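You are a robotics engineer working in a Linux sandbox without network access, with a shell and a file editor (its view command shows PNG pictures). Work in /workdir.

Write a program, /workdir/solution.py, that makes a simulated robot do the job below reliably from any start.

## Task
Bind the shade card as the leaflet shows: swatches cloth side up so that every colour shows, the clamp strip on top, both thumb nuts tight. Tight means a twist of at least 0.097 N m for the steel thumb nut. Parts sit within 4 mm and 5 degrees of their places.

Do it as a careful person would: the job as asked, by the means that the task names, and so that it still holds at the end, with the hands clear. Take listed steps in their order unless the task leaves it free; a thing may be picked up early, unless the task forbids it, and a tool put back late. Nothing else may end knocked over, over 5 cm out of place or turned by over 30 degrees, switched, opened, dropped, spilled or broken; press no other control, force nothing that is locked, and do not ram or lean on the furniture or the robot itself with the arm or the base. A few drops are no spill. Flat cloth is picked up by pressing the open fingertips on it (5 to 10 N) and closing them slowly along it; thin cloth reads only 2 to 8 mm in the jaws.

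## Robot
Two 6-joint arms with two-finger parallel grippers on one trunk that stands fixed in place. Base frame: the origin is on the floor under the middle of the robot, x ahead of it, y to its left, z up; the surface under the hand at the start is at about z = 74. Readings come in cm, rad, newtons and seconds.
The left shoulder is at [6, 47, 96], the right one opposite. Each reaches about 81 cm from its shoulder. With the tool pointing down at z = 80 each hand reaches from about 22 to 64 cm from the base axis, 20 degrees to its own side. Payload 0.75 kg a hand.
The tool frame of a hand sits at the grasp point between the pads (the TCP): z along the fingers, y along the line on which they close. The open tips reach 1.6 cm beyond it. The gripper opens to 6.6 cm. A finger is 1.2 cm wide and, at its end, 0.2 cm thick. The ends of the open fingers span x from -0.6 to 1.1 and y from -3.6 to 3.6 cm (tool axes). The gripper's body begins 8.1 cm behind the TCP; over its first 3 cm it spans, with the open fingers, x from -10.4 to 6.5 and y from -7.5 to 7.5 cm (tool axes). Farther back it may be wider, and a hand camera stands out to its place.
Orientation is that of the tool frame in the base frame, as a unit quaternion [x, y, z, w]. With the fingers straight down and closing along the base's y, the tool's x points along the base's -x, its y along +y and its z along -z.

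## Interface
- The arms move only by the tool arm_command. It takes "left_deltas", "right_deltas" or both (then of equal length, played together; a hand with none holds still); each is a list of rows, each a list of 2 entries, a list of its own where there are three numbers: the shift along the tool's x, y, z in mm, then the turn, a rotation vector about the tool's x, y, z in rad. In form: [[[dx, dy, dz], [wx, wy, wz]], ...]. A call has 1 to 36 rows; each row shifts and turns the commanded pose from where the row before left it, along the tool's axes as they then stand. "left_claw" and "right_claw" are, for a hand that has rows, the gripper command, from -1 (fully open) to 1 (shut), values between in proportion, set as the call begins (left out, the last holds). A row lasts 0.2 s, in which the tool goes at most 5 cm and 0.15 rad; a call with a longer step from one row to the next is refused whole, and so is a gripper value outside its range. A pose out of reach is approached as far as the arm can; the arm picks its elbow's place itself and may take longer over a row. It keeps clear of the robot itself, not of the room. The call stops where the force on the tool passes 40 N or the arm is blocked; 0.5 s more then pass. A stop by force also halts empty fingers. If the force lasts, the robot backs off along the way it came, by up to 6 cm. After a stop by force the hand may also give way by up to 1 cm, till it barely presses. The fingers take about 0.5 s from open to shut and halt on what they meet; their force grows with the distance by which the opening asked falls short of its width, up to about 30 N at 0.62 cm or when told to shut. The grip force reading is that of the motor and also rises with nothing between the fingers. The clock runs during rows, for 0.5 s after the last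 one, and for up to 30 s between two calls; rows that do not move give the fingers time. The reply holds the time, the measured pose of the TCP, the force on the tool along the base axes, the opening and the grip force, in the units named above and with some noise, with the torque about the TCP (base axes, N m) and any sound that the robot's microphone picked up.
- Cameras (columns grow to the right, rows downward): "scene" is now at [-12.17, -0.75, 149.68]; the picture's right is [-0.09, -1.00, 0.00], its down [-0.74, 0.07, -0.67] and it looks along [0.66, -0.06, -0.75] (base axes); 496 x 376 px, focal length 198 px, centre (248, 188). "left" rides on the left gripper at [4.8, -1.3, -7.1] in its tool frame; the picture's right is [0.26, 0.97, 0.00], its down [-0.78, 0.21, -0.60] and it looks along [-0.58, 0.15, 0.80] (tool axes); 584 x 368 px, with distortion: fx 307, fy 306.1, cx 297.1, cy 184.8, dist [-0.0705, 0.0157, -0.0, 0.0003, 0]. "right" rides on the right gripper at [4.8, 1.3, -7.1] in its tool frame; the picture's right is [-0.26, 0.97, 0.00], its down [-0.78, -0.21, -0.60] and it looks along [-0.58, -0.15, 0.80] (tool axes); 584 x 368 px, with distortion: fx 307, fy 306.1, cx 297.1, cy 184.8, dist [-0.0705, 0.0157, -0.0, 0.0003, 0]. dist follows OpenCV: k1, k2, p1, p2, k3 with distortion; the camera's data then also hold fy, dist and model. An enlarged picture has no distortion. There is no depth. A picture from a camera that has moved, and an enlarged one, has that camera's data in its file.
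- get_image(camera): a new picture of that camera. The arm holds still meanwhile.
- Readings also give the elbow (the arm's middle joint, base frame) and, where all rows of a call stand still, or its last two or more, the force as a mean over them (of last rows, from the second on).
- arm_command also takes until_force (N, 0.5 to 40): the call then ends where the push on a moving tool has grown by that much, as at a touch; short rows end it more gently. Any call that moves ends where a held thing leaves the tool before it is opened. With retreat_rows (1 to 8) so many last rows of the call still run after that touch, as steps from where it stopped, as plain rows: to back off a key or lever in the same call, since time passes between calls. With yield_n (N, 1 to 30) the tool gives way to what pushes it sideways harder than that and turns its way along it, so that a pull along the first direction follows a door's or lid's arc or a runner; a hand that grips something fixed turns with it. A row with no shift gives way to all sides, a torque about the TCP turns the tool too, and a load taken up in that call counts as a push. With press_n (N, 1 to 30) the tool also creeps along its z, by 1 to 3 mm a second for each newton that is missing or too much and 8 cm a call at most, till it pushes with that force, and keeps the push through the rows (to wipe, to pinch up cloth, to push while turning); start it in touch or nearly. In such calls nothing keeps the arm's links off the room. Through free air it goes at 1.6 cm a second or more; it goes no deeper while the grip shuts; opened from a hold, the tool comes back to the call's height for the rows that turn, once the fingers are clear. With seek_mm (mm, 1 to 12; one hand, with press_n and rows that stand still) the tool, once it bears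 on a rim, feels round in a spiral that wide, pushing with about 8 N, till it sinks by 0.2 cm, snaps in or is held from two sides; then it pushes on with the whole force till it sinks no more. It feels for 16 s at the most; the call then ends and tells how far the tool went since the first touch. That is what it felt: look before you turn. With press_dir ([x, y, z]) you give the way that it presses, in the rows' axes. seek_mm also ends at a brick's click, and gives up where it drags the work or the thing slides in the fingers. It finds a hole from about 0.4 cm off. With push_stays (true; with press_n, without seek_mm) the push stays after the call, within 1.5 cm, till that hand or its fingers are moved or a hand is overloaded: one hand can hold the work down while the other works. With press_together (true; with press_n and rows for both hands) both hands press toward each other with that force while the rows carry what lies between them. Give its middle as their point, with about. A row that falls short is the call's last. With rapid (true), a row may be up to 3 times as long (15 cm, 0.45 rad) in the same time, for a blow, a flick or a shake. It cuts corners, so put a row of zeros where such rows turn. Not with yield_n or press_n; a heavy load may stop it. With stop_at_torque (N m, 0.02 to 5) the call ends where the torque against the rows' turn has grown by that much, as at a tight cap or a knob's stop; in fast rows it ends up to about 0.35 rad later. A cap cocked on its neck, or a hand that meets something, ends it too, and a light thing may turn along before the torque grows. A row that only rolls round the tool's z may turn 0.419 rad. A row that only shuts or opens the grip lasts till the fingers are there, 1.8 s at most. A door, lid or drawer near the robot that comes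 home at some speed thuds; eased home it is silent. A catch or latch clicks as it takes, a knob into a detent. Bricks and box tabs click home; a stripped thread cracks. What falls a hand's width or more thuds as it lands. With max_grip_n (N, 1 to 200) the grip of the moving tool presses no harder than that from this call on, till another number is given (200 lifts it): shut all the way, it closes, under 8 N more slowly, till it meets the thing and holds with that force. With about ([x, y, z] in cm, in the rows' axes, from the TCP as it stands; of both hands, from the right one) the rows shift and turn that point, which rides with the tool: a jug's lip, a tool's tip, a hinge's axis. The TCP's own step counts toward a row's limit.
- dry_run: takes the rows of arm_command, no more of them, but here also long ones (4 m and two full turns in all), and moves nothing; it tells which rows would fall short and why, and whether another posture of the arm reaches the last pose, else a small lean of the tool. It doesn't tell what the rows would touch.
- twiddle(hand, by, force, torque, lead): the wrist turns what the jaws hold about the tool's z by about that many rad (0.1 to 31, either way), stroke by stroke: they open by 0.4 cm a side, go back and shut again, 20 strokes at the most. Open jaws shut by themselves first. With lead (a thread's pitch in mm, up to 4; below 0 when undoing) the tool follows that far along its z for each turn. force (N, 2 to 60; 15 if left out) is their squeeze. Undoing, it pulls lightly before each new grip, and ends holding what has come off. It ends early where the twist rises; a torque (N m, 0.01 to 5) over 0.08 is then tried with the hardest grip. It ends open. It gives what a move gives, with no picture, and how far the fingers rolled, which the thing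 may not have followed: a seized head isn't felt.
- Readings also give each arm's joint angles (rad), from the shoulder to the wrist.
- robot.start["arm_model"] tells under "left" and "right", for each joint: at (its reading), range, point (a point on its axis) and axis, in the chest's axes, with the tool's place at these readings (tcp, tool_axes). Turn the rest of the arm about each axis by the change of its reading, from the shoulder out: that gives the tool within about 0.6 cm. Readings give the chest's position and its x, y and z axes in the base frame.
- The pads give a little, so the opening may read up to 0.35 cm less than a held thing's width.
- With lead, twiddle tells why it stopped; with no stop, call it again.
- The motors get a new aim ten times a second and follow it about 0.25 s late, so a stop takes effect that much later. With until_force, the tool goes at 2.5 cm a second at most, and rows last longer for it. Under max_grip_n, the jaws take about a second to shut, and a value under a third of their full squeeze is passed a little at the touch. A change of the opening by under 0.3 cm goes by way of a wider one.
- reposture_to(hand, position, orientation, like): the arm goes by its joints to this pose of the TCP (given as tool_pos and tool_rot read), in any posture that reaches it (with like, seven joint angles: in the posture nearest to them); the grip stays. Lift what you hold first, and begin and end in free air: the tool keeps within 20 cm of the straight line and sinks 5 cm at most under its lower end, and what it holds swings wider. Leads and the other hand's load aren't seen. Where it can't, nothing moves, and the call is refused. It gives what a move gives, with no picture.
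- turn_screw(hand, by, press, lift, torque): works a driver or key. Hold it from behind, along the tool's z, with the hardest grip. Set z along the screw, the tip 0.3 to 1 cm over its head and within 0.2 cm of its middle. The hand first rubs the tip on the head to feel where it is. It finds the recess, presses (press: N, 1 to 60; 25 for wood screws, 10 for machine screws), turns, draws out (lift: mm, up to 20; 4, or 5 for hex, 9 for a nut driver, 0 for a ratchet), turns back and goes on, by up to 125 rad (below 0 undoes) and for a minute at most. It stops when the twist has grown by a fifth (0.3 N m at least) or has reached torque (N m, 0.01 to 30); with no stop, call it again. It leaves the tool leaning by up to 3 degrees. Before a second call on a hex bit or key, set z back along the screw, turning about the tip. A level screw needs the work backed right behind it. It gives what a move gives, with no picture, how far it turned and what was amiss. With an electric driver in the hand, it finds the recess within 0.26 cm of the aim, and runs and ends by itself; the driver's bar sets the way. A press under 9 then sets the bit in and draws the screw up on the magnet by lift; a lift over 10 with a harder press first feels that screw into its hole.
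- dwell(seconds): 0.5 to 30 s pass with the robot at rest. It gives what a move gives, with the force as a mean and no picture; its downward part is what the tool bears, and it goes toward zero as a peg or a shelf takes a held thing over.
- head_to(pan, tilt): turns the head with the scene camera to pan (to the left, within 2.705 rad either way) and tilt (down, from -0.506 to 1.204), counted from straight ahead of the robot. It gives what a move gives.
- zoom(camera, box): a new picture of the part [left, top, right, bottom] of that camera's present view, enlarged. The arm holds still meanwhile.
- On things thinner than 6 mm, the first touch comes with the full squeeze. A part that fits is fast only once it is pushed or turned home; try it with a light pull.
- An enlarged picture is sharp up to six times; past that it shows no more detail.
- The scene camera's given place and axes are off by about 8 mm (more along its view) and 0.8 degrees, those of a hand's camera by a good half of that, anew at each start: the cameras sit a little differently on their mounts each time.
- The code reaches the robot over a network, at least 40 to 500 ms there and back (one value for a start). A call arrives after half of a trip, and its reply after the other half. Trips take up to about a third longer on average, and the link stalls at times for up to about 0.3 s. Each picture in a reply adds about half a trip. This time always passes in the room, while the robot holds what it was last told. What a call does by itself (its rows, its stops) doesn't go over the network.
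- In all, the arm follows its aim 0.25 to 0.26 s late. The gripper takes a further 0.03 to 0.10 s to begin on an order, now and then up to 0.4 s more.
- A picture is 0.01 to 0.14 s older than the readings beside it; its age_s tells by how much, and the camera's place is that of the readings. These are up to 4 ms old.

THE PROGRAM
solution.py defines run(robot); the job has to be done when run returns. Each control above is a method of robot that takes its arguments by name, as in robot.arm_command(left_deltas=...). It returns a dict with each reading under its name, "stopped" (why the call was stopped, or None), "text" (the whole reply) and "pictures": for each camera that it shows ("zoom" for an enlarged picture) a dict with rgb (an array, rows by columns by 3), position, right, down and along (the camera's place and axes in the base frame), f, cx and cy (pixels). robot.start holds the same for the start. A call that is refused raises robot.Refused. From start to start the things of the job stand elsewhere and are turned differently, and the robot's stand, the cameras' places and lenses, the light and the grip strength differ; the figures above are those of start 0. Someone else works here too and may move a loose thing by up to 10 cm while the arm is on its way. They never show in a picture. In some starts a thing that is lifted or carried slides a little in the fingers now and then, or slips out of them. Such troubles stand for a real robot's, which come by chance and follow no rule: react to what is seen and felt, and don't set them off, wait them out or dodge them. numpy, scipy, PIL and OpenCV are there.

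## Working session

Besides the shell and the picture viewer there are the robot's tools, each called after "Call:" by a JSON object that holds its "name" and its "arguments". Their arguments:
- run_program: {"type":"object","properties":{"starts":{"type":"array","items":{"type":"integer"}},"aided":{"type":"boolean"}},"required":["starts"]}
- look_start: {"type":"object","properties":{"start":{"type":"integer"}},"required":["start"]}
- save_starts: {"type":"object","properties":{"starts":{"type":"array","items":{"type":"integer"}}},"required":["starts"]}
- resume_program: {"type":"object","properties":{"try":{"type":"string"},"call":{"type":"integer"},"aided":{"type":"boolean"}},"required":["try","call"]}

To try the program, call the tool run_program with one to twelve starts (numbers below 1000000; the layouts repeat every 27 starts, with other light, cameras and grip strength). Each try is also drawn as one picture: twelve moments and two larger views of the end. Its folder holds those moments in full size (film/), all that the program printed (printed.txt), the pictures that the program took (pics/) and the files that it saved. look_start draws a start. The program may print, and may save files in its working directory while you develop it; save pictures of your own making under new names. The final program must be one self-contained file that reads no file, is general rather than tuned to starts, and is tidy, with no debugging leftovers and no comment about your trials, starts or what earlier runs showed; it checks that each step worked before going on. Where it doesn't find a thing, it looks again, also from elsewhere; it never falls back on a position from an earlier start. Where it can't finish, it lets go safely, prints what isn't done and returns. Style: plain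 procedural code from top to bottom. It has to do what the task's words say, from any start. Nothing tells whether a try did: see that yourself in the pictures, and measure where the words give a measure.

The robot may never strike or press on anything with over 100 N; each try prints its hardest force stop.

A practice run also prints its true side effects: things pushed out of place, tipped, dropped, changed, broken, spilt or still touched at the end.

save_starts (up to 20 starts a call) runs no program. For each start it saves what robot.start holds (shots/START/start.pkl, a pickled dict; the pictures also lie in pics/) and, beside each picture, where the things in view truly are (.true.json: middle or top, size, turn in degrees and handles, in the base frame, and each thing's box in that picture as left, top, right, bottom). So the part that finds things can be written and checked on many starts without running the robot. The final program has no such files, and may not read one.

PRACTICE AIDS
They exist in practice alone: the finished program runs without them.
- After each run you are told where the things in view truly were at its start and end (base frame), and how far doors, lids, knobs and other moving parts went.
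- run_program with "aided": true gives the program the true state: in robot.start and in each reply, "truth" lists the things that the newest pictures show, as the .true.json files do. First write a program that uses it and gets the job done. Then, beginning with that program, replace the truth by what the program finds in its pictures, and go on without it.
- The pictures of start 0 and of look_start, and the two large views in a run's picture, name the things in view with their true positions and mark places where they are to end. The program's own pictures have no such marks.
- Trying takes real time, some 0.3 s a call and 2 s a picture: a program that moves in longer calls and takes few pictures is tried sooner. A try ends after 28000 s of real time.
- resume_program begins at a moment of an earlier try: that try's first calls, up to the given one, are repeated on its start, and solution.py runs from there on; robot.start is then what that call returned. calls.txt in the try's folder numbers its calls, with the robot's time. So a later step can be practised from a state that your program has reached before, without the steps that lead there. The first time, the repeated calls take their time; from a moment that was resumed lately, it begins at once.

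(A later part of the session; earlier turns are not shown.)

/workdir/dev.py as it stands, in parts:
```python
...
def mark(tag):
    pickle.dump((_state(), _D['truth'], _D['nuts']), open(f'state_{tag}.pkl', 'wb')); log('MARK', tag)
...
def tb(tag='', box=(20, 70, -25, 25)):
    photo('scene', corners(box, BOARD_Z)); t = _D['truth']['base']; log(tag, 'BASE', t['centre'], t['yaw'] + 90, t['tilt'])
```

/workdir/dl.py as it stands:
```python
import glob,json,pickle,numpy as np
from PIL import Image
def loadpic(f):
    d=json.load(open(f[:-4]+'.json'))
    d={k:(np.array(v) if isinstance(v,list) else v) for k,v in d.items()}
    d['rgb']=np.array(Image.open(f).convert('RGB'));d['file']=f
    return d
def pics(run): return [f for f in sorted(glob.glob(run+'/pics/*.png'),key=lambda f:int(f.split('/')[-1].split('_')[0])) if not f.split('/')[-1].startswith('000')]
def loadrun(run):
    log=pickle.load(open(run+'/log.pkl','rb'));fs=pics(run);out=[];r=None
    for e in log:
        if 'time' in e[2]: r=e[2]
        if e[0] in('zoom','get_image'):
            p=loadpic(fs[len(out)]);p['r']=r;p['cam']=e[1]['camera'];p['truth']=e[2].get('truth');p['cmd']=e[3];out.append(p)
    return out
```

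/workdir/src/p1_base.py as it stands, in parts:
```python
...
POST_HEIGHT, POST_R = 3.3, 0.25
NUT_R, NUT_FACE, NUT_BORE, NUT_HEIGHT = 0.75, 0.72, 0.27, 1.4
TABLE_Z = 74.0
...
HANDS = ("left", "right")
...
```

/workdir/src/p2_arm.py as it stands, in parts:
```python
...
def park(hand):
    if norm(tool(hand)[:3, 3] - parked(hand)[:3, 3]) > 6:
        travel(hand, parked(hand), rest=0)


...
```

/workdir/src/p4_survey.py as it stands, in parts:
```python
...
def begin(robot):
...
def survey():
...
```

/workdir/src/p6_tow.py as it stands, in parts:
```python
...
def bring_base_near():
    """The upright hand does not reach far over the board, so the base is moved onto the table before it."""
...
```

```bash
cd /workdir && cat src/p5_nutvision.py src/p6_tow.py dev.py off.py build.py
```

```text
# ---------------------------------------------------------------- finding the nuts

def steel_spots(pictures):
    """Places where the pictures show a colourless blob of a nut's size, as (score, point), the likeliest first."""
    spots = []
    ring = cv2.circle(np.zeros((29, 29), np.uint8), (14, 14), 13, 1, 1)
    for picture in pictures:
        view = top_view([picture], shift(z=BOARD_Z + 1), (PLATFORM_X + 3, 76, -56, 56), 6)
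        rgb = (0.9 * view["rgb"]).clip(8, 255).astype(np.uint8)
        odd = norm(np.log(rgb / cv2.medianBlur(rgb, 31)), axis=2)
        steel = cv2.blur(likeness(view, "steel") * (odd / 0.2).clip(0, 1).astype(np.float32), (6, 6))
        score = (steel - 0.6 * cv2.dilate(steel, ring)) * cv2.erode(view["seen"].astype(np.uint8), np.ones((13, 13)))
        for at in zip(*np.nonzero((score > 0.08) & (score == cv2.dilate(score, np.ones((15, 15)))))):
            point, eye = np.array([view["x"][at], view["y"][at], BOARD_Z + 1]), picture["pose"][:3, 3]
            on_things = skyline(point, 0.3, NUTS) > BOARD_Z + 0.3 or inside(S["things"]["base"], box_of("base"), point)
            for side in (-1, 1):
                thread = apply(post_top(S["things"]["base"], side), (0, 0, -0.6))
                on_things |= norm(np.cross(thread - eye, point - eye)) < 1.2 * norm(point - eye)
            point += (point - eye) * (ground(point) - BOARD_Z) / (point - eye)[2]
            spots.append((score[at] * (0.2 if on_things else 1), point))
    return sorted(spots, key=lambda spot: -spot[0])


def face_edges():
    """The rim and the bore of a nut's upper face."""
    top = (0, 0, NUT_HEIGHT / 2)
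    return [round_edge(top, NUT_FACE, 1, 48), round_edge(top, NUT_BORE, -1, 16)]


def barrel_edges():
    """The ribs of a nut that lies with its x up, and the upper arcs of its two ends."""
    half = NUT_HEIGHT / 2
    ribs = [line_edge((x, y, -half), (x, y, half), (0, 1, 0), 6, 0.15)
            for x, y, *_ in round_edge((0, 0, 0), NUT_R, 1, 36) if x > -0.01]
    ends = [round_edge((0, 0, z), NUT_R, 1, 48) for z in (-half, half)]
    return [np.vstack(ribs)] + [end[end[:, 0] > 0.4] for end in ends]


def outline_match(picture, T, groups, radius):
    """Slide a shape level, to where the picture's edges run along all groups of its edges. Returns score and pose."""
    frame, eye = shift(*T[:3, 3]) @ shift(z=NUT_R), picture["pose"][:3, 3]
    view = top_view([picture], frame, square(radius + 1), 24)
    soft = cv2.GaussianBlur(np.log(view["rgb"] + 12), (0, 0), 0.8)
    slope = cv2.Sobel(soft, -1, 1, 0, scale=1 / 8) + 1j * cv2.Sobel(soft, -1, 0, 1, scale=1 / 8)
    field = (slope ** 2).sum(2) / ((abs(slope) ** 2).sum(2) + 0.04 ** 2)
    field *= cv2.erode(view["seen"].astype(np.uint8), np.ones((9, 9)))
    scores = []
    for edges in groups:
        rays = [apply(T, edges[:, :3] + k * edges[:, 3:6]) - eye for k in (0, 0.01)]
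        at, on = ((eye + ray * (frame[2, 3] - eye[2]) / ray[:, 2:] - frame[:3, 3]) @ (24, 24j, 0) for ray in rays)
        kernel = np.zeros((81, 81), complex)
        np.add.at(kernel, tuple((part + 40.5).astype(int).clip(0, 80) for part in (at.imag, at.real)),
                  -np.exp(2j * np.angle(on - at)) / len(at))
        scores.append(sum(cv2.filter2D(part(field).astype(np.float32), -1, part(kernel).astype(np.float32),
                                       borderType=cv2.BORDER_CONSTANT) for part in (np.real, np.imag)))
    score = (np.min(scores, axis=0) + np.mean(scores, axis=0)) / 2
    score *= (cv2.blur(likeness(view, "steel"), (24, 24)) / 0.3).clip(0.3, 1)
    at = np.unravel_index(score.argmax(), score.shape)
    return score[at], shift(view["x"][at], view["y"][at]) @ T


def refine_nut(picture, T, spread, slack):
    """The pose of a nut from its upper face, and the share of that face's edges that agree."""
    return refine(picture, np.vstack(face_edges()), T, spread, slack)[:2]


def locate_nut(picture, point, radius):
    """The pose of a nut that stands or lies within radius of a point, or None."""
    floor = skyline(point, -0.5, NUTS)
    floor = floor if floor < CLUTTER_Z else TABLE_Z
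    standing = shift(*point[:2], floor + NUT_HEIGHT / 2)
    score, T = outline_match(picture, standing, face_edges(), radius)
    T, agreement = refine_nut(picture, T, [1, 1, 1, 0.01, 0.01, 0.001], 0.12)
    log("nut standing", score, agreement, T)  #D
    if score > 0.4 and agreement > 0.6:
        return T

    def lying(place, heading):
        return level(*place[:2], floor + NUT_R, heading) @ pose(rot_y(-np.pi / 2), (0, 0, 0))

    headings = np.arange(0, 180, 15) * DEG
    for reach in (radius, 0.6):
        matches = [(*outline_match(picture, lying(point, h), barrel_edges(), reach), h) for h in headings]
        score, T, heading = max(matches, key=lambda match: match[0])
        point, headings = T[:3, 3], heading + np.arange(-12, 13, 4) * DEG
        floor = min(floor, skyline(point, -0.1, NUTS))
    log("nut lying", score, T[:3, 3], heading / DEG)  #D
    return T if score > 0.33 else None

# ---------------------------------------------------------------- bringing the base within reach

def card_grasp(name, lean, depth=0.25):
    """The tool's pose in a card's frame: beside its holes, the middle of the fingertips that deep under it."""
    return shift(z=-THICK[name] - depth) @ leaning(lean) @ shift(-0.3, 0, -TIP)


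def upright_over(hand, point):
    """The upright tool with its fingertips at a point and its roll joint in the middle of its range."""
    return level(*point, outward(hand, point) + np.pi) @ shift(z=TIP) @ leaning(0)


def nut_hand(base, spare=0.03):
    """The hand that stands upright over both posts, or None."""
    for hand in HANDS[::-1]:
        over = [upright_over(hand, post_top(base, side)[:3, 3] + (0, 0, 4)) for side in (-1, 1)]
        if joint_room(hand, over)[-1] > spare:
            return hand
    return None


def workable(base, spare=0.03):
    """Whether the base lies flat on the table, with both hands able to lay cards on and one to turn the nuts."""
    if tilt_of(base) > 2.5 * DEG or base[2, 3] > TABLE_Z + THICK["base"] + 0.6 or base[0, 3] < PLATFORM_X + 9.5:
        return False
    outline = apply(base, corners(box_of("base")))
    if outline[:, 0].min() < PLATFORM_X + 3 or inside(S["things"]["board"], grown(BOARD_BOX, -1), outline).any():
        return False
    path = [base @ shift(x, 0, z) @ card_grasp("red", 22 * DEG) for x, z in ((-4, 6), (0, 6), (0, 1))]
    return min(joint_room(hand, path)[-1] for hand in HANDS) > spare and nut_hand(base, spare) is not None


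def overhang(poses):
    """For each pose of the base, how far each corner (tail, head, head, tail) lies past the board's front edge."""
    local = inv(S["things"]["board"]) @ np.array(poses)
    return local[:, 0, :3] @ corners(box_of("base")).T + local[:, 0, 3:] - BOARD_BOX[0]


def swing(T, pivot, angle):
    """Poses of the base as it turns about a point of its middle line."""
    count = int(abs(angle) * 20) + 1
    return [T @ level(pivot, 0, 0, angle * (i + 1) / count) @ shift(-pivot) for i in range(count)]


def push_route(base):
    """Poses of the base as its tail is pushed off the board's front edge; none while its head is on the board."""
    over = overhang([base])[0]
    if over[1:3].max() > 0 or over.max() < -0.5:
        return []
    route = swing(base, BASE_HEAD, -np.sign(base[1, 0]) * (abs(heading_of(base)) - 85 * DEG))
    return route[:1 + (overhang(route).max(1) > -0.5).sum()]


def gaps(route, points):
    """For each pose of the base, the distance of each point from its outline."""
    back = inv(np.array(route))
    x, y = (back[:, i, :2] @ points[:, :2].T + back[:, i, 3:] for i in (0, 1))
    return np.maximum.reduce([BASE_TAIL - x, x - BASE_HEAD, abs(y) - BASE_HALF])


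def lead_route(base, side):
    """Poses of the base as it is led by one post, like a trailer on its tail edge: swing, straight run, swing.

    The route keeps off the cards, off the nuts where it can, and never climbs back onto the board.
    Returns its cost and its poses.
    """
    start = level(*base[:2, 3], TABLE_Z + THICK["base"], heading_of(base))
    drawbar = np.array([-BASE_TAIL, side * HOLE_Y, 0])
    tail, heading = apply(start, (BASE_TAIL, 0, 0))[:2], heading_of(start) + np.arctan2(drawbar[1], drawbar[0])
    cards = np.vstack([apply(T, np.vstack([edges_of(name)[::2, :3], corners(box_of(name))]))
                       for name, T in S["things"].items() if name in ORDER and name not in S["stack"]])
    nuts = np.reshape([T[:3, 3] for name, T in S["things"].items() if name in NUTS], (-1, 3))
    plans = []
    for goal in [np.array([x, y]) for x in (27, 28.5, 30) for y in (-12.5, -10.5, -8.5, 7, 9, 11, 13)]:
        post = goal - (side * HOLE_Y * np.sign(goal[1]), 0)
        for first in np.arange(-60, 61, 4) * DEG:
            way = rot_z(heading + first)[:2, :2]
            ahead, aside = (post - tail) @ way
            for left in np.array([-1, 1]) * np.sqrt(max(drawbar @ drawbar - aside ** 2, 0)):
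                run, last = ahead - left, np.arctan2(aside, left)
                cost = 20 * (abs(first) + abs(last)) + abs(run) + abs(abs(goal[1]) - 10.5) + 10 * (goal[1] > 0)
                plans += [(cost, first, run, last)] * bool(left)
    best = (np.inf, [])
    for cost, first, run, last in sorted(plans):
        if cost > best[0]:
            break
        route = [start] + swing(start, BASE_TAIL, first)
        route += [route[-1] @ shift(*drawbar * d / norm(drawbar)) for d in np.linspace(0, run, int(abs(run)) + 2)[1:]]
        route += swing(route[-1], BASE_TAIL, last)
        whole = route + push_route(route[-1])
        over, places = overhang(whole) + 0.5, np.array(whole) @ (0, side * HOLE_Y, 0, 1)
        reach = np.min([norm(places[:, :2] - S["shoulder"][hand][:2], axis=1) for hand in HANDS], axis=0)
        cost += (len(whole) - len(route) + 12) * (len(whole) > len(route))
        cost += 3 * (over.clip(0) * (np.minimum.accumulate(over) < 0)).sum()
        cost += 2 * ((PLATFORM_X + 3.5 - apply(S["things"]["board"], (BOARD_BOX[0], 0, 0))[0] - over).clip(0) ** 2).sum()
        cost += ((reach - 72).clip(0) ** 2).sum() / 2
        if cost < best[0] and workable(whole[-1], 0.08):
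            cost += 2 * ((2.5 - gaps(whole, cards).min(1)).clip(0) ** 2).sum()
            cost += 15 * (gaps(whole, nuts).min(0) < NUT_R + 2).sum()
            best = min(best, (cost, route), key=lambda plan: plan[0])
    return best


def with_heights(base, route):
    """A level route made to start from the base's true pose and to step down where the base leaves the board."""
    heights = [ground(apply(T, [(2, -4, 0), (2, 4, 0), (-8, 0, 0)])).max() + 0.3 - TABLE_Z for T in route]
    heights = np.convolve(np.pad(heights, (3, 0), "edge"), np.ones(4) / 4, "valid")
    return [between(T @ inv(route[0]) @ base, shift(z=z) @ T, min(i / 10, 1))
            for i, (T, z) in enumerate(zip(route, heights))]


def choose_hold(route, holds, width):
    """The hand and the hold with which the base can be taken farthest along a route, and that stretch of it."""
    options = []
    for hold in holds:
        for hand in HANDS:
            if joint_room(hand, [route[0] @ hold])[0] > 0:
                count = 3 * (joint_room(hand, [T @ hold for T in route[2:-1:3] + route[-1:]]) > 0.03).sum()
                cost = np.arccos(-hold[2, 2].clip(-1, 1)) + 0.2 * max(len(route) - count, 0)
                cost += 0.6 * (hand != S["base seen by"])
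                options += [(cost, hand, route[0] @ hold, hold, route[:count])] * bool(count)
    return choose(options, width, ["base"])


def plan_base_move(base):
    """The next move: whether it is a push, the poses that the base is to sweep in all, and the hold or None."""
    postures = [level(0, 0, 0, heading * DEG) @ leaning(lean * DEG) for lean in (-53, -47, -41, -32, -18, 0, 18, 32)
                for heading in range(0, 360, 10 if lean < -40 else 20)]
    leads = sorted(((*lead_route(base, side), side) for side in (-1, 1)), key=lambda lead: lead[0])
    start = level(*base[:2, 3], BOARD_Z, heading_of(base))
    push = push_route(start)
    if push and (len(leads[0][1]) < 8 or len(push) < 8) and (tilt_of(base) > 2.5 * DEG or len(push) > 3):
        edge = -np.sign(base[1, 0]) * (BASE_HALF + 2)
        route = [start] + push + swing(push[-1], BASE_HEAD, 0.024 * edge)
        holds = [shift(BASE_TAIL + 2.5, edge, 0.35) @ posture @ shift(-0.3, 0, -TIP) for posture in postures]
        return True, route, choose_hold(route, holds, 0)
    best = (np.inf, [], None)
    for cost, lead, side in leads:
        if cost < best[0]:
            stretch = 14 if base[0, 3] > 50 else 30
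            route = with_heights(base, lead if len(lead) <= stretch + 8 else lead[:stretch])
            holds = [shift(0, side * HOLE_Y, 2) @ posture @ shift(-0.2, 0, -0.5) for posture in postures]
            option = choose_hold(route, holds, 3)
            if option:
                best = min(best, (cost + 10 * option[0], lead + push_route(lead[-1]), option), key=lambda b: b[0])
    return False, best[1], best[2]


def move_base(pushing, hand, hold, route):
    """Push the base with shut fingers, or lead it by a post."""
    width = 0.3 if pushing else 3
    if travel(hand, route[0] @ hold @ shift(z=-3.5), width=width) or glide(hand, route[0] @ hold, step=0.8):
        return
    if pushing or 0.1 < grip(hand, 0) < 1:
        follow(hand, [T for A, B in zip(route, route[1:]) for T in straight(A @ hold, B @ hold, 0.8)])
        S["things"]["base"] = min(route[:len(route) - 3 * pushing], key=lambda T: norm((T @ hold - tool(hand))[:2, 3]))
    rep(hand, "moved base")  #D
    if not pushing:
        glide(hand, tool(hand), rest=0)
        grip(hand, width)
    glide(hand, shift(z=2) @ tool(hand) @ shift(z=-2), rest=0)


def bring_base_near():
    """The upright hand does not reach far over the board, so the base is moved onto the table before it."""
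    for _ in range(20):
        base, hand = S["things"]["base"], S["base seen by"]
        if workable(base) and hand:
            return
        pushing, sweep, option = (False, [], None) if workable(base) else plan_base_move(base)
        if option is None and hand:
            break
        if option is None or option[1] != hand:
            if not clear_nuts_off(sweep):
                see_base(option[1] if option else nearest_hand(base[:3, 3]))
        elif not clear_nuts_off(sweep):
            log("push" if pushing else "lead", *option[:3], len(option[4]), "of", len(sweep), option[4][-1])  #D
            move_base(pushing, hand, *option[3:])
            see_base(hand)
    give_up("the base cannot be brought within reach")


# ---- development only
import pickle, time, os, traceback
np.set_printoptions(precision=2, suppress=True, linewidth=200)
_LOG = open('log.txt', 'w'); _D = {'n': 0, 'truth': {}, 'calls': [], 'nuts': []}
def _f(x):
    if isinstance(x, (float, np.floating)): return f'{x:.2f}'
    if isinstance(x, np.ndarray) and x.shape == (4, 4): return f'{x[:3,3]} h{heading_of(x)/DEG:.1f} t{tilt_of(x)/DEG:.1f}'
    if isinstance(x, np.ndarray) and x.shape == (6,): return str(x * [1, 1, 1, 57.3, 57.3, 57.3])
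    return str(x)
def log(*a):
    _LOG.write(f"[{_D['n']} {S['reading']['time']:.0f}s] " + ' '.join(_f(x) for x in a) + '\n'); _LOG.flush()
def _state(): return {k: v for k, v in S.items() if k != 'robot'}
def mark(tag):
    pickle.dump((_state(), _D['truth'], _D['nuts']), open(f'state_{tag}.pkl', 'wb')); log('MARK', tag)
def restore(robot, f):
    st, _D['truth'], _D['nuts'] = pickle.load(open(f, 'rb')); S.update(st); S['robot'] = robot
_call = call
def call(control, **a):
    _D['n'] += 1
    r = _call(control, **a)
    if r.get('stopped'): log('STOP', control, r['stopped'])
    if control == 'twiddle' or 'seek_mm' in a or 'sound' in r.get('text', ''): log('TEXT', [l for l in r['text'].split('\n') if not l.startswith(('left_', 'right_', 'chest', 'head', 'time'))])
    nuts = []
    for t in r.get('truth') or []:
        n = t['name'].split()
        _D['truth'][n[0] if n[-1] == 'swatch' else n[-1]] = t
        if n[-1] == 'nut': nuts.append(t)
    if nuts: _D['nuts'] = nuts
    e = {k: v for k, v in r.items() if k != 'pictures'}
    if control in ('zoom', 'get_image'): e['S'] = pickle.dumps({k: S.get(k) for k in ('error', 'mount', 'balance', 'things', 'stack', 'reading', 'held')})
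    _D['calls'].append((control, a, e, {k: v.copy() for k, v in S['command'].items()}))
    return r
def truth(name):
    t = _D['truth'][name]; h = (t['yaw'] + 90) * DEG
    if name == 'board': return level(*t['centre'][:2], BOARD_Z, h)
    b = box_of(name)
    return level(*t['centre'][:2], t['foot_top_z'][0] + THICK[name], h) @ shift(-(b[0] + b[1]) / 2)
def check(name, T):
    log(name, T, *(('err', to_vector(inv(truth(name)) @ T)) if name in _D['truth'] else ()))
def rep(hand, tag=''):
    r = S['reading']; log(tag, tool(hand)[:3, 3], 'cmd-', (S['command'][hand][:3, 3] - r[hand + '_tool_pos']), 'F', r[hand + '_force'], 'w', r[hand + '_grip_width'], r[hand + '_gripper_force'])
_run = globals().get('run')
def run(robot):
    t = time.time()
    try: (globals().get('main') or _run)(robot)
    except Exception: log(traceback.format_exc())
    finally:
        pickle.dump(_D['calls'], open('log.pkl', 'wb')); log('real', time.time() - t, 'cpu', time.process_time())
def resume(robot, tag):
    import glob
    r = robot.start if 'time' in robot.start else robot.dwell(seconds=0.5)
    def far(f):
        q = pickle.load(open(f, 'rb'))[0]['reading']
        return abs(q['time'] - r['time']) * 0.01 + sum(norm(np.subtract(q[k], r[k])) for k in ('left_tool_pos', 'right_tool_pos', 'chest position'))
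    f = min(sorted(glob.glob(f'/workdir/runs/*/state_{tag}.pkl'))[::-1][:30], key=far); restore(robot, f); S['reading'] = r; log('resumed', f)
    return int(f.split('start')[1].split('/')[0].split('_')[0])
def tb(tag='', box=(20, 70, -25, 25)):
    photo('scene', corners(box, BOARD_Z)); t = _D['truth']['base']; log(tag, 'BASE', t['centre'], t['yaw'] + 90, t['tilt'])
import glob,sys
for f in sorted(glob.glob('/workdir/src/p[0-9]*.py')): exec(compile(open(f).read(),f,'exec'))
from dl import loadpic,loadrun,pics
from mont import mont
import pickle,time
np.set_printoptions(precision=2,suppress=True,linewidth=170)
def reset():
    S.clear();S.update(shoulder={'left':np.array([6,47,96.]),'right':np.array([6,-47,96.])},error={c:np.zeros(9) for c in('left','right','scene')},mount={h:stated_mount(h) for h in HANDS},balance={c:np.ones(3) for c in('left','right','scene')},stack=[],landmarks={},sightings=[])
def prep(p):
    S['reading']=p['r'];return prepare(p,p['cam'])
def draw(p,T,E,im=None,col=(255,0,255),z=1):
    if im is None: im=cv2.resize(p['rgb'],None,fx=z,fy=z,interpolation=cv2.INTER_CUBIC)
    for u in (pixels(p,apply(T,E[:,:3]))+.5)*z-.5:
        if abs(u).max()<5000: cv2.circle(im,(int(round(u[0])),int(round(u[1]))),1,col,-1)
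    return im
VERB=[0]
def log(*a):
    if VERB[0]: print(*[f'{x:.2f}' if isinstance(x,(float,np.floating)) else (f'{x[:3,3]} h{heading_of(x)/DEG:.0f} t{tilt_of(x)/DEG:.0f}' if getattr(x,'shape',0)==(4,4) else x) for x in a])
def check(*a): log(*a)
def run_pics(run):
    """pictures of a dev run, each with the state at that time"""
    L=pickle.load(open(run+'/log.pkl','rb'));fs=pics(run);E=[(i+1,e) for i,e in enumerate(L) if e[0] in('zoom','get_image')];out={}
    for f,(i,e) in zip(fs[len(fs)-len(E):],E):
        p=loadpic(f);p.update(cam=e[1]['camera'],S=e[2]['S'],truth=e[2].get('truth'));out[i]=p
    return out
def at(p):
    reset();S.update(rests=[],clutter=np.zeros((120,72),bool));S.update(pickle.loads(p['S']));return prepare(p,p['cam'])
import glob,sys,re
s='\n'.join(open(f).read().rstrip('\n')+'\n\n' for f in sorted(glob.glob('/workdir/src/p[0-9]*.py'))).rstrip('\n')+'\n'
if sys.argv[1:]==['final']: s=''.join(l for l in s.splitlines(True) if not l.rstrip().endswith('#D'))
else: s+=open('/workdir/dev.py').read()+''.join('\n'+open(f).read() for f in sys.argv[1:])
compile(s,'solution.py','exec');open('/workdir/solution.py','w').write(s)
```

View /workdir/start0/pics/000_scene.png

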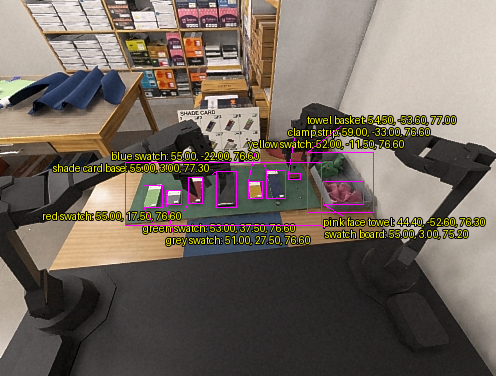

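```bash
cd /workdir && sed -i 's/NUT_R, NUT_FACE, NUT_BORE, NUT_HEIGHT = 0.75, 0.72, 0.27, 1.4/NUT_R, NUT_FACE, NUT_BORE, NUT_HEIGHT = 0.75, 0.745, 0.28, 1.4/' src/p1_base.py && cat > h1.py <<'E'
def clear_nuts_off(sweep): return False
def main(robot):
    begin(robot); survey(); mark('cal')
    bring_base_near(); mark('base')
    for h in HANDS: park(h)
    tb('end')
E
python build.py h1.py && cat tl.py && python tl.py | head -40
```

```text
import json,pickle,glob
for s in range(27):
    th={}
    for c in ['scene','left','right']:
        d=json.load(open(f'shots/{s}/pics/000_{c}.true.json'))
        for t in d['things']:
            k=(t['name'],tuple(t['centre']))
            if k not in th:
                th[k]=t
    d=pickle.load(open(f'shots/{s}/start.pkl','rb'))
    o=f'{s}: '
    for k,t in th.items():
        if t['name'] in ('shade card base','steel thumb nut','swatch board'):
            o+=f"{t['name'].split()[-1]} {t['centre']} {t['yaw']:.0f} t{t['tilt']} | "
    print(o, d['left_tool_pos'], d['right_tool_pos'])
0: base [55.0, 3.0, 77.3] -90 t0 | nut [66.1, -35.1, 75.9] 132 t0 | nut [42.5, -21.1, 75.9] -129 t0 | board [55.0, 3.0, 75.2] -90 t0 |  [28.18, 6.95, 104.63] [38.73, -25.11, 102.11]
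1: base [55.0, 3.0, 77.3] -90 t0 | nut [52.2, -5.9, 75.9] 19 t0 | nut [47.2, -38.3, 75.9] 151 t0 | board [55.0, 3.0, 75.2] -90 t0 |  [28.69, 4.32, 105.84] [43.74, -27.65, 98.84]
2: base [57.4, 0.8, 77.3] -83 t0 | nut [37.5, -35.7, 74.7] 88 t90 | nut [67.8, -17.4, 75.9] -56 t0 | board [55.0, 3.0, 75.2] -90 t0 |  [33.0, 12.91, 104.28] [34.55, -23.54, 108.36]
3: base [57.4, 2.5, 77.3] -56 t0 | nut [52.1, -37.4, 75.9] -144 t0 | board [54.7, 2.5, 75.2] -90 t0 |  [34.97, 5.41, 98.7] [42.52, -32.8, 103.76]
4: base [40.6, 3.5, 77.3] 78 t0 | nut [57.5, -1.2, 75.9] -85 t0 | board [51.6, 5.7, 75.2] -91 t0 |  [34.14, 9.29, 102.77] [32.2, -14.7, 104.79]
5: base [50.5, 0.8, 77.3] -106 t0 | nut [42.0, -10.6, 75.9] -108 t0 | nut [65.5, -10.9, 75.9] -96 t0 | board [53.5, 2.6, 75.2] -90 t0 |  [34.7, 7.31, 102.67] [31.69, -15.82, 102.92]
6: base [32.4, 12.5, 77.0] 10 t9 | nut [59.1, -37.2, 74.7] 6 t90 | nut [65.6, -13.5, 75.9] 125 t0 | board [50.9, 7.4, 75.2] -87 t0 |  [27.46, 9.32, 107.37] [33.02, -12.65, 100.12]
7: base [43.8, 2.2, 77.3] 73 t0 | nut [54.6, -27.5, 75.9] 19 t0 | board [52.5, 3.3, 75.2] -88 t0 |  [34.65, 6.97, 96.34] [37.01, -27.2, 99.52]
8: base [57.2, 3.8, 77.3] 87 t0 | nut [38.6, -6.5, 75.9] 116 t0 | nut [59.7, -30.6, 75.9] 74 t0 | board [51.9, 2.4, 75.2] -94 t0 |  [33.97, 10.05, 103.4] [40.67, -24.42, 101.45]
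9: base [38.2, -2.2, 77.3] -103 t5 | nut [39.4, -13.8, 75.9] 180 t0 | nut [43.3, -31.2, 75.9] -117 t0 | board [54.6, -0.2, 75.2] -89 t0 |  [28.76, 3.34, 105.52] [38.47, -27.93, 108.06]
10: base [37.4, 1.0, 77.2] 96 t5 | nut [61.4, -40.4, 75.9] -163 t0 | nut [37.2, -31.3, 74.7] -89 t90 | board [55.0, 3.0, 75.2] -90 t0 |  [34.78, 6.74, 101.33] [36.43, -20.48, 100.13]
11: base [46.4, 3.1, 77.3] -91 t0 | nut [55.2, -26.2, 75.9] 170 t0 | nut [67.6, -31.7, 75.9] 57 t0 | board [54.1, 3.8, 75.2] -90 t0 |  [27.71, 8.59, 108.27] [35.71, -21.8, 105.45]
12: base [41.6, 7.5, 77.3] 110 t0 | nut [42.2, -5.0, 75.9] 27 t0 | nut [38.1, -11.7, 75.9] 71 t0 | board [53.9, 6.3, 75.2] -90 t0 |  [33.56, 11.35, 105.29] [37.29, -18.98, 102.21]
13: base [33.6, -4.4, 76.9] 12 t6 | nut [59.0, -10.7, 75.9] -96 t0 | nut [61.1, -36.8, 75.9] 48 t0 | board [53.8, 5.9, 75.2] -91 t0 |  [35.26, 3.24, 99.69] [43.51, -37.25, 103.27]
14: base [46.2, 2.7, 77.3] -92 t0 | nut [59.5, -28.0, 75.9] -99 t0 | nut [58.2, -5.1, 75.9] -4 t0 | board [55.0, 3.0, 75.2] -90 t0 |  [34.35, 8.72, 102.33] [31.65, -15.89, 107.65]
15: base [55.0, 3.0, 77.3] -90 t0 | nut [41.1, -26.0, 75.9] -168 t0 | nut [58.6, -5.2, 75.9] 131 t0 | board [55.0, 3.0, 75.2] -90 t0 |  [33.27, 11.99, 99.65] [30.69, -17.74, 109.12]
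16: base [51.6, 8.1, 77.3] -93 t0 | nut [42.1, -38.3, 75.9] -127 t0 | board [53.5, 5.1, 75.2] -89 t0 |  [33.19, 12.28, 103.25] [34.68, -23.34, 99.64]
17: base [44.7, 2.5, 77.3] 96 t0 | nut [49.1, -38.1, 75.9] -29 t0 | nut [57.8, -10.1, 75.9] 20 t0 | board [51.9, 3.8, 75.2] -91 t0 |  [27.74, 8.67, 106.77] [38.88, -23.12, 100.55]
18: base [57.1, -3.0, 77.3] 100 t0 | nut [64.8, -39.8, 75.9] 65 t0 | nut [38.5, -20.3, 75.9] -153 t0 | board [53.8, -1.8, 75.2] -90 t0 |  [28.48, 5.57, 104.65] [40.57, -34.24, 103.38]
19: base [37.2, 13.3, 77.1] 170 t9 | nut [65.7, -35.9, 75.9] -178 t0 | nut [47.0, -26.2, 75.9] 178 t0 | board [54.3, 5.7, 75.2] -90 t0 |  [26.3, 12.29, 106.98] [32.66, -13.6, 102.44]
20: base [45.2, -3.4, 77.3] -90 t0 | nut [60.9, -35.8, 75.9] -76 t0 | nut [60.6, -17.9, 75.9] -115 t0 | board [51.6, 1.0, 75.2] -92 t0 |  [34.58, 7.34, 98.95] [38.48, -24.06, 103.32]
21: base [55.0, 3.0, 77.3] -90 t0 | nut [50.2, -34.0, 75.9] -101 t0 | nut [36.7, -32.1, 74.7] -66 t0 | board [55.0, 3.0, 75.2] -90 t0 |  [33.39, 11.71, 100.67] [35.18, -22.63, 104.82]
22: base [55.0, 3.0, 77.3] -90 t0 | nut [53.4, -29.2, 75.9] -175 t0 | nut [40.4, -36.6, 75.9] 146 t0 | board [55.0, 3.0, 75.2] -90 t0 |  [34.48, 8.19, 102.03] [37.77, -24.36, 98.78]
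23: base [36.9, -1.6, 77.1] 19 t7 | nut [37.4, -34.4, 74.7] 167 t0 | nut [51.2, -29.3, 75.9] 91 t0 | board [55.0, 3.0, 75.2] -90 t0 |  [34.69, 7.0, 100.48] [33.31, -25.34, 105.09]
24: base [55.8, 5.8, 77.3] 77 t0 | nut [40.8, 0.5, 75.9] -46 t0 | nut [41.4, -13.3, 75.9] 98 t0 | board [51.3, 5.7, 75.2] -87 t0 |  [32.38, 14.4, 103.0] [32.41, -14.31, 103.61]
25: base [50.0, 4.3, 77.3] -105 t0 | nut [59.2, -25.4, 75.9] 168 t0 | nut [53.2, -32.8, 75.9] -180 t0 | board [54.5, 5.3, 75.2] -90 t0 |  [34.43, 8.33, 103.27] [35.02, -22.87, 108.5]
26: base [46.1, 4.2, 77.3] -93 t0 | nut [49.3, -31.1, 75.9] 126 t0 | nut [45.7, -37.1, 75.9] -144 t0 | board [53.1, 6.3, 75.2] -92 t0 |  [27.56, 9.04, 106.38] [35.69, -21.75, 104.2]
```

Call:
{"name": "run_program", "arguments": {"starts": [0,9,14,20], "aided": true}}

```text
start 0: the program ran to its end; ended at 232 s after 80 calls; force stops 0; side effects: none; picture: runs/018_start0/film.png
truly, at the start (base frame, cm): shade card base middle [55.0, 3.0, 77.3], turned -90.0 degrees; blue swatch middle [55.0, -22.0, 76.6], turned -90.0 degrees; red swatch middle [55.0, 17.5, 76.6], turned -90.0 degrees; green swatch middle [53.0, 37.5, 76.6], turned -90.0 degrees; yellow swatch middle [52.0, -11.5, 76.6], turned -90.0 degrees; grey swatch middle [51.0, 27.5, 76.6], turned -90.0 degrees; clamp strip middle [59.0, -33.0, 76.6], turned -90.0 degrees; steel thumb nut middle [66.1, -35.1, 75.9], turned 132.0 degrees; steel thumb nut middle [42.5, -21.1, 75.9], turned -129.0 degrees; pink face towel middle [44.4, -52.6, 76.3], its own corners [[52.6, -52.9, 75.7], [50.3, -60.6, 74.7], [46.8, -62.8, 75.8], [36.8, -45.2, 81.9]], 38% lying open; swatch board middle [55.0, 3.0, 75.2], turned -90.0 degrees; towel basket middle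 [54.5, -53.6, 77.0], turned -90.0 degrees
truly, at the end (base frame, cm): shade card base middle [30.6, -3.9, 76.1], turned 178.0 degrees; blue swatch middle [55.0, -22.0, 76.6], turned -90.0 degrees; red swatch middle [55.0, 17.5, 76.6], turned -90.0 degrees; green swatch middle [53.0, 37.5, 76.6], turned -90.0 degrees; yellow swatch middle [52.0, -11.5, 76.6], turned -90.0 degrees; grey swatch middle [51.0, 27.5, 76.6], turned -90.0 degrees; clamp strip middle [59.0, -33.0, 76.6], turned -90.0 degrees; steel thumb nut middle [42.5, -21.1, 75.9], turned -129.0 degrees; pink face towel middle [44.4, -52.6, 76.3], its own corners [[52.6, -52.9, 75.7], [50.3, -60.6, 74.7], [46.8, -62.8, 75.8], [36.8, -45.2, 81.9]], 38% lying open; towel basket middle [54.5, -53.6, 77.0], turned -90.0 degrees; green face towel middle [63.2, -54.0, 76.9], its own corners [[57.7, -46.2, 75.7], [62.2, -53.4, 74.7], [71.9, -62.7, 79.5], [63.5, -44.5, 76.9]], 29% lying open

start 9: the program ran to its end; ended at 523 s after 207 calls; force stops 0; side effects: none; picture: runs/018_start9/film.png
truly, at the start (base frame, cm): shade card base middle [38.2, -2.2, 77.3], turned -103.0 degrees; blue swatch middle [54.9, -25.2, 76.6], turned -89.0 degrees; red swatch middle [54.5, 14.3, 76.6], turned -89.0 degrees; green swatch middle [52.3, 34.3, 76.6], turned -89.0 degrees; yellow swatch middle [51.8, -14.7, 76.6], turned -89.0 degrees; grey swatch middle [50.4, 24.2, 76.6], turned -89.0 degrees; clamp strip middle [59.0, -36.2, 76.6], turned -89.0 degrees; steel thumb nut middle [39.4, -13.8, 75.9], turned 180.0 degrees; steel thumb nut middle [43.3, -31.2, 75.9], turned -117.0 degrees; swatch board middle [54.6, -0.2, 75.2], turned -89.0 degrees; pink face towel middle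 [44.4, -57.6, 76.3], its own corners [[52.6, -57.9, 75.7], [50.3, -65.5, 74.7], [46.9, -67.7, 75.8], [36.8, -50.1, 81.9]], 38% lying open
truly, at the end (base frame, cm): shade card base middle [27.6, -0.1, 76.1], turned 170.0 degrees; blue swatch middle [54.9, -25.2, 76.6], turned -89.0 degrees; red swatch middle [54.5, 14.3, 76.6], turned -89.0 degrees; green swatch middle [52.3, 34.3, 76.6], turned -89.0 degrees; yellow swatch middle [51.9, -15.4, 76.6], turned -78.0 degrees; grey swatch middle [50.4, 24.2, 76.6], turned -89.0 degrees; clamp strip middle [59.0, -36.2, 76.6], turned -89.0 degrees; steel thumb nut middle [26.5, -17.8, 74.7], turned 99.0 degrees; swatch board middle [54.6, -0.2, 75.2], turned -89.0 degrees

start 14: the program ran to its end; ended at 159 s after 56 calls; force stops 0; side effects: none; picture: runs/018_start14/film.png
truly, at the start (base frame, cm): shade card base middle [46.2, 2.7, 77.3], turned -92.0 degrees; blue swatch middle [55.0, -22.0, 76.6], turned -90.0 degrees; red swatch middle [55.0, 17.5, 76.6], turned -90.0 degrees; green swatch middle [53.0, 37.5, 76.6], turned -90.0 degrees; yellow swatch middle [52.0, -11.5, 76.6], turned -90.0 degrees; grey swatch middle [51.0, 27.5, 76.6], turned -90.0 degrees; clamp strip middle [59.0, -33.0, 76.6], turned -90.0 degrees; steel thumb nut middle [59.5, -28.0, 75.9], turned -99.0 degrees; steel thumb nut middle [58.2, -5.1, 75.9], turned -4.0 degrees; swatch board middle [55.0, 3.0, 75.2], turned -90.0 degrees
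truly, at the end (base frame, cm): shade card base middle [29.7, -2.0, 76.1], turned -178.0 degrees; blue swatch middle [55.0, -22.0, 76.6], turned -90.0 degrees; red swatch middle [55.0, 17.5, 76.6], turned -90.0 degrees; green swatch middle [53.0, 37.5, 76.6], turned -90.0 degrees; yellow swatch middle [52.0, -11.5, 76.6], turned -90.0 degrees; grey swatch middle [51.0, 27.5, 76.6], turned -90.0 degrees; clamp strip middle [59.0, -33.0, 76.6], turned -90.0 degrees; steel thumb nut middle [59.5, -28.0, 75.9], turned -99.0 degrees; steel thumb nut middle [58.2, -5.1, 75.9], turned -4.0 degrees; pink face towel middle [44.4, -52.6, 76.3], its own corners [[52.6, -52.9, 75.7], [50.3, -60.6, 74.7], [46.8, -62.8, 75.8], [36.8, -45.2, 81.9]], 38% lying open; towel basket middle [54.5, -53.6, 77.0], turned -90.0 degrees; green face towel middle [63.2, -54.0, 76.9], its own corners [[57.7, -46.2, 75.7], [62.2, -53.4, 74.7], [71.9, -62.7, 79.5], [63.5, -44.5, 76.9]], 29% lying open

start 20: the program ran to its end; ended at 218 s after 74 calls; force stops 0; side effects: none; picture: runs/018_start20/film.png
truly, at the start (base frame, cm): shade card base middle [45.2, -3.4, 77.3], turned -90.0 degrees; blue swatch middle [50.8, -24.0, 76.6], turned -92.0 degrees; red swatch middle [52.1, 15.4, 76.6], turned -92.0 degrees; green swatch middle [50.8, 35.5, 76.6], turned -92.0 degrees; yellow swatch middle [48.1, -13.4, 76.6], turned -92.0 degrees; grey swatch middle [48.5, 25.6, 76.6], turned -92.0 degrees; clamp strip middle [54.4, -35.2, 76.6], turned -92.0 degrees; steel thumb nut middle [60.9, -35.8, 75.9], turned -76.0 degrees; steel thumb nut middle [60.6, -17.9, 75.9], turned -115.0 degrees; swatch board middle [51.6, 1.0, 75.2], turned -92.0 degrees; pink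 face towel middle [44.4, -57.6, 76.3], its own corners [[52.6, -57.9, 75.7], [50.3, -65.5, 74.7], [46.8, -67.8, 75.8], [36.8, -50.2, 81.9]], 38% lying open
truly, at the end (base frame, cm): shade card base middle [29.7, 2.5, 76.1], turned -4.0 degrees; blue swatch middle [50.8, -24.0, 76.6], turned -92.0 degrees; red swatch middle [52.1, 15.4, 76.6], turned -92.0 degrees; green swatch middle [50.8, 35.5, 76.6], turned -92.0 degrees; yellow swatch middle [48.1, -13.4, 76.6], turned -92.0 degrees; grey swatch middle [48.5, 25.6, 76.6], turned -92.0 degrees; clamp strip middle [54.4, -35.2, 76.6], turned -92.0 degrees; steel thumb nut middle [60.6, -17.9, 75.9], turned -115.0 degrees; pink face towel middle [44.4, -57.6, 76.3], its own corners [[52.6, -57.9, 75.7], [50.3, -65.5, 74.7], [46.8, -67.8, 75.8], [36.8, -50.2, 81.9]], 38% lying open; towel basket middle [54.5, -58.6, 77.0], turned -90.0 degrees; green face towel middle [63.2, -58.9, 76.9], its own corners [[57.7, -51.2, 75.7], [62.2, -58.4, 74.7], [71.9, -67.7, 79.5], [63.5, -49.5, 76.9]], 29% lying open
```

```bash
cd /workdir; for s in 0 14 20; do echo == $s; grep -v '\] cal\|\] board' runs/018_start$s/log.txt | cut -c1-200; done
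```

```text
== 0
[30 76s] blue [ 62.87 -22.92  76.7 ] h-0.4 t0.0 err [-0.23 -0.92  0.    0.    0.   -0.42]
[30 76s] red [61.89 16.74 76.7 ] h-0.6 t0.0 err [ 0.19 -0.76  0.    0.    0.   -0.64]
[30 76s] green [58.72 36.77 76.7 ] h-0.9 t0.0 err [ 0.42 -0.73  0.    0.    0.   -0.88]
[30 76s] yellow [ 55.81 -12.23  76.7 ] h-0.7 t0.0 err [-0.09 -0.73  0.    0.    0.   -0.66]
[30 76s] grey [53.8  26.93 76.7 ] h-0.8 t0.0 err [ 0.3  -0.57  0.    0.    0.   -0.83]
[30 76s] strip [ 58.68 -33.8   76.9 ] h-0.5 t0.0 err [-0.32 -0.8   0.    0.    0.   -0.47]
[30 76s] [ 0.48  0.39 -0.61  0.59 -0.83  1.63 -0.09 -0.12 -0.  ] [-0.13  0.35 -0.49 -1.81  1.98  2.62  0.13  0.    0.  ] [ 0.29 -1.05  0.18]
[33 76s] find_base 0.96 146.28 55.47
[33 76s] base [64.   2.4 76.2] h0.0 t0.0 err [ 0.5 -0.6  0.   0.   0.   0. ]
[33 76s] MARK cal
[35 87s] see_base left 0.90
[35 87s] base [63.52  2.4  76.2 ] h-0.8 t0.6 err [ 0.02 -0.6  -0.   -0.44 -0.44 -0.78]
[35 87s] lead 3.02 left [63.32  4.5  78.67] h159.5 t132.4 3 of 47 [63.41  0.57 76.26] h-6.1 t0.5
[40 103s] moved base [63.65  2.93 78.84] cmd- [ 0.32 -0.73  2.52] F [2.0, -0.8, -2.3] w 0.44 30.00
[45 112s] see_base left 0.79
[45 112s] base [63.13  0.38 77.12] h-5.2 t1.2 err [-0.38 -1.06  0.92  0.82  0.83 -1.23]
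[49 132s] see_base right 0.84
[49 132s] base [63.74  0.54 76.11] h-4.5 t0.7 err [ 0.22 -0.85 -0.09 -0.48  0.51 -0.53]
[49 132s] lead 0.82 right [63.42 -1.56 78.62] h-144.5 t133.7 14 of 49 [55.94 -0.63 76.5 ] h-16.5 t0.0
[53 152s] moved base [55.79 -3.49 78.9 ] cmd- [-0.18  1.36  2.27] F [4.1, 0.0, 0.4] w 0.48 30.30
[58 163s] see_base right 0.78
[58 163s] base [55.96 -1.44 77.56] h-19.7 t5.9 err [-0.1  -0.85  1.36 -3.12 -4.96 -0.88]
[58 163s] lead 0.56 right [56.41  0.58 79.97] h-136.2 t147.7 14 of 35 [44.86  1.32 76.5 ] h-19.7 t0.0
[62 180s] moved base [47.01  2.65 80.18] cmd- [-1.13  1.07  0.97] F [8.1, 1.2, 0.5] w 0.40 30.60
[67 190s] see_base right 0.83
[67 190s] base [46.7   1.1  77.25] h-17.1 t6.5 err [ 0.24 -0.72  2.25  1.07 -6.42 -1.02]
[67 190s] lead 0.00 right [45.65 -0.85 79.67] h23.1 t173.5 27 of 27 [ 29.97 -12.17  75.3 ] h-80.6 t0.0
[73 218s] moved base [ 27.94 -12.34  77.75] cmd- [0.21 0.45 1.05] F [0.7, 1.2, -5.3] w 0.46 29.40
[78 227s] see_base right 0.93
[78 227s] base [ 30.32 -12.93  75.14] h-92.7 t0.0 err [ 0.54  0.03  0.14  0.03  0.03 -0.73]
[78 227s] MARK base
[80 231s] end BASE [30.6, -3.9, 76.1] 268.00 0
[80 231s] real 318.56 cpu 11.18
== 14
[30 79s] blue [ 62.57 -22.1   76.7 ] h0.2 t0.0 err [-0.53 -0.1   0.    0.    0.    0.2 ]
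[30 79s] red [61.08 17.57 76.7 ] h-0.1 t0.0 err [-0.62  0.07  0.    0.    0.   -0.11]
[30 79s] green [57.8  37.55 76.7 ] h-0.4 t0.0 err [-0.5   0.05  0.    0.    0.   -0.44]
[30 79s] yellow [ 55.44 -11.47  76.7 ] h-0.1 t0.0 err [-0.46  0.03  0.    0.    0.   -0.12]
[30 79s] grey [52.98 27.67 76.7 ] h-0.4 t0.0 err [-0.52  0.17  0.    0.    0.   -0.42]
[30 79s] strip [ 58.48 -33.04  76.9 ] h0.1 t0.0 err [-0.52 -0.04  0.    0.    0.    0.07]
[30 79s] [ 0.25  0.17 -0.02 -0.65  1.37 -2.51 -0.18 -0.26  0.  ] [-1.05  0.28 -0.65  2.47  2.71 -0.2   0.33  0.05 -0.  ] [ 0.12  0.25 -0.36]
[33 79s] find_base 0.92 145.65 64.39
[33 79s] base [54.54  2.5  76.2 ] h-2.0 t0.0 err [-0.15  0.09  0.    0.    0.   -0.  ]
[33 79s] MARK cal
[35 90s] see_base left 0.97
[35 90s] base [54.15  2.65 76.16] h-2.1 t0.4 err [-0.55  0.23 -0.04 -0.43  0.09 -0.07]
[35 90s] lead 0.56 left [54.02  0.73 78.7 ] h138.2 t147.8 14 of 39 [46.85  0.02 76.5 ] h-18.1 t0.0
[39 110s] moved base [46.55 -1.75 78.89] cmd- [ 0.09 -0.58  2.23] F [2.5, -1.6, 0.0] w 0.43 32.80
[44 120s] see_base left 0.96
[44 120s] base [47.33  0.2  76.32] h-20.4 t0.8 err [-0.6   0.01  0.12 -0.67 -0.45 -0.38]
[44 120s] lead 0.31 left [46.63 -1.67 78.88] h99.6 t161.2 28 of 28 [ 28.46 -10.08  75.3 ] h-78.0 t0.0
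[49 144s] moved base [ 27.09 -10.42  78.05] cmd- [-0.36 -0.75  1.93] F [-3.2, 11.0, -1.8] w 0.47 33.00
[54 152s] see_base left 0.99
[54 152s] base [ 29.39 -10.31  74.86] h-88.7 t0.1 err [-0.2  -0.6  -0.14  0.14  0.05 -0.65]
[54 152s] MARK base
[56 158s] end BASE [29.7, -2.0, 76.1] -88.00 0
[56 158s] real 230.77 cpu 9.26
== 20
[30 84s] blue [ 59.02 -24.09  76.7 ] h-1.3 t0.0 err [0.12 0.2  0.   0.   0.   0.74]
[30 84s] red [58.69 15.61 76.7 ] h-1.4 t0.0 err [-0.12  0.44  0.    0.    0.    0.58]
[30 84s] green [55.84 35.67 76.7 ] h-1.6 t0.0 err [-0.27  0.34  0.    0.    0.    0.4 ]
[30 84s] yellow [ 52.11 -13.31  76.7 ] h-1.6 t0.0 err [0.1  0.23 0.   0.   0.   0.44]
[30 84s] grey [50.79 25.86 76.7 ] h-1.5 t0.0 err [-0.22  0.34  0.    0.    0.    0.46]
[30 84s] strip [ 54.64 -34.91  76.9 ] h-1.5 t0.0 err [0.23 0.3  0.   0.   0.   0.48]
[30 84s] [ 0.26 -0.07  0.25 -1.57  0.73 -0.15  0.19 -0.02  0.  ] [ 0.82 -0.17  0.19 -1.31 -1.06  1.4  -0.01  0.16  0.  ] [ 0.05  0.27 -0.22]
[33 84s] find_base 0.97 139.53 56.55
[33 84s] base [54.  -3.2 76.2] h0.0 t0.0 err [0.3 0.2 0.  0.  0.  0. ]
[33 84s] MARK cal
[35 96s] see_base left 1.00
[35 96s] base [53.64 -3.1  76.43] h0.4 t0.5 err [-0.06  0.3   0.23 -0.52 -0.09  0.37]
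[35 96s] lead 0.56 left [53.58 -1.   78.94] h120.5 t147.5 14 of 38 [46.85 -0.09 76.5 ] h16.4 t0.0
[39 115s] moved base [47.28  2.7  79.09] cmd- [-0.62 -1.34  1.84] F [7.7, 0.6, 0.7] w 0.48 32.80
[44 126s] see_base left 0.98
[44 126s] base [48.25  0.87 76.32] h20.0 t0.4 err [ 0.05  0.26  0.12 -0.17  0.35  0.05]
[44 126s] lead 0.31 left [48.96 -1.03 78.87] h120.2 t161.9 26 of 26 [30.06 11.49 75.9 ] h75.9 t0.0
[49 152s] moved base [32.64 10.88 78.61] cmd- [-0.31 -0.39  0.92] F [7.6, -7.3, 3.7] w 0.44 32.80
[54 162s] see_base left 0.89
[54 162s] base [31.33 11.28 75.89] h82.9 t6.9 err [ 0.26  0.09  0.89 -4.44  5.22  1.14]
[54 162s] lead 0.00 left [33.12 11.11 78.55] h82.9 t173.1 5 of 5 [30.   11.12 75.66] h86.7 t4.1
[59 179s] moved base [31.93 11.12 78.28] cmd- [ 0.3  -0.65  1.12] F [-0.6, 4.1, -0.3] w 0.44 33.20
[64 189s] see_base left 0.80
[64 189s] base [30.33 12.75 76.04] h85.9 t9.2 err [ 1.77  0.09  1.04 -9.24  0.29 -0.1 ]
[64 189s] lead 0.00 left [31.88 12.45 78.83] h85.9 t170.8 5 of 5 [30.   11.14 75.74] h86.0 t5.5
[67 201s] moved base [31.81 12.22 78.74] cmd- [ 0.4  -0.24  1.16] F [1.4, -2.7, -0.8] w 0.00 25.80
[72 212s] see_base left 1.00
[72 212s] base [30.24 11.34 75.17] h85.9 t0.4 err [ 0.36  0.08  0.17 -0.14  0.36 -0.12]
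[72 212s] MARK base
[74 217s] end BASE [29.7, 2.5, 76.1] 86.00 0
[74 217s] real 291.54 cpu 7.71
```

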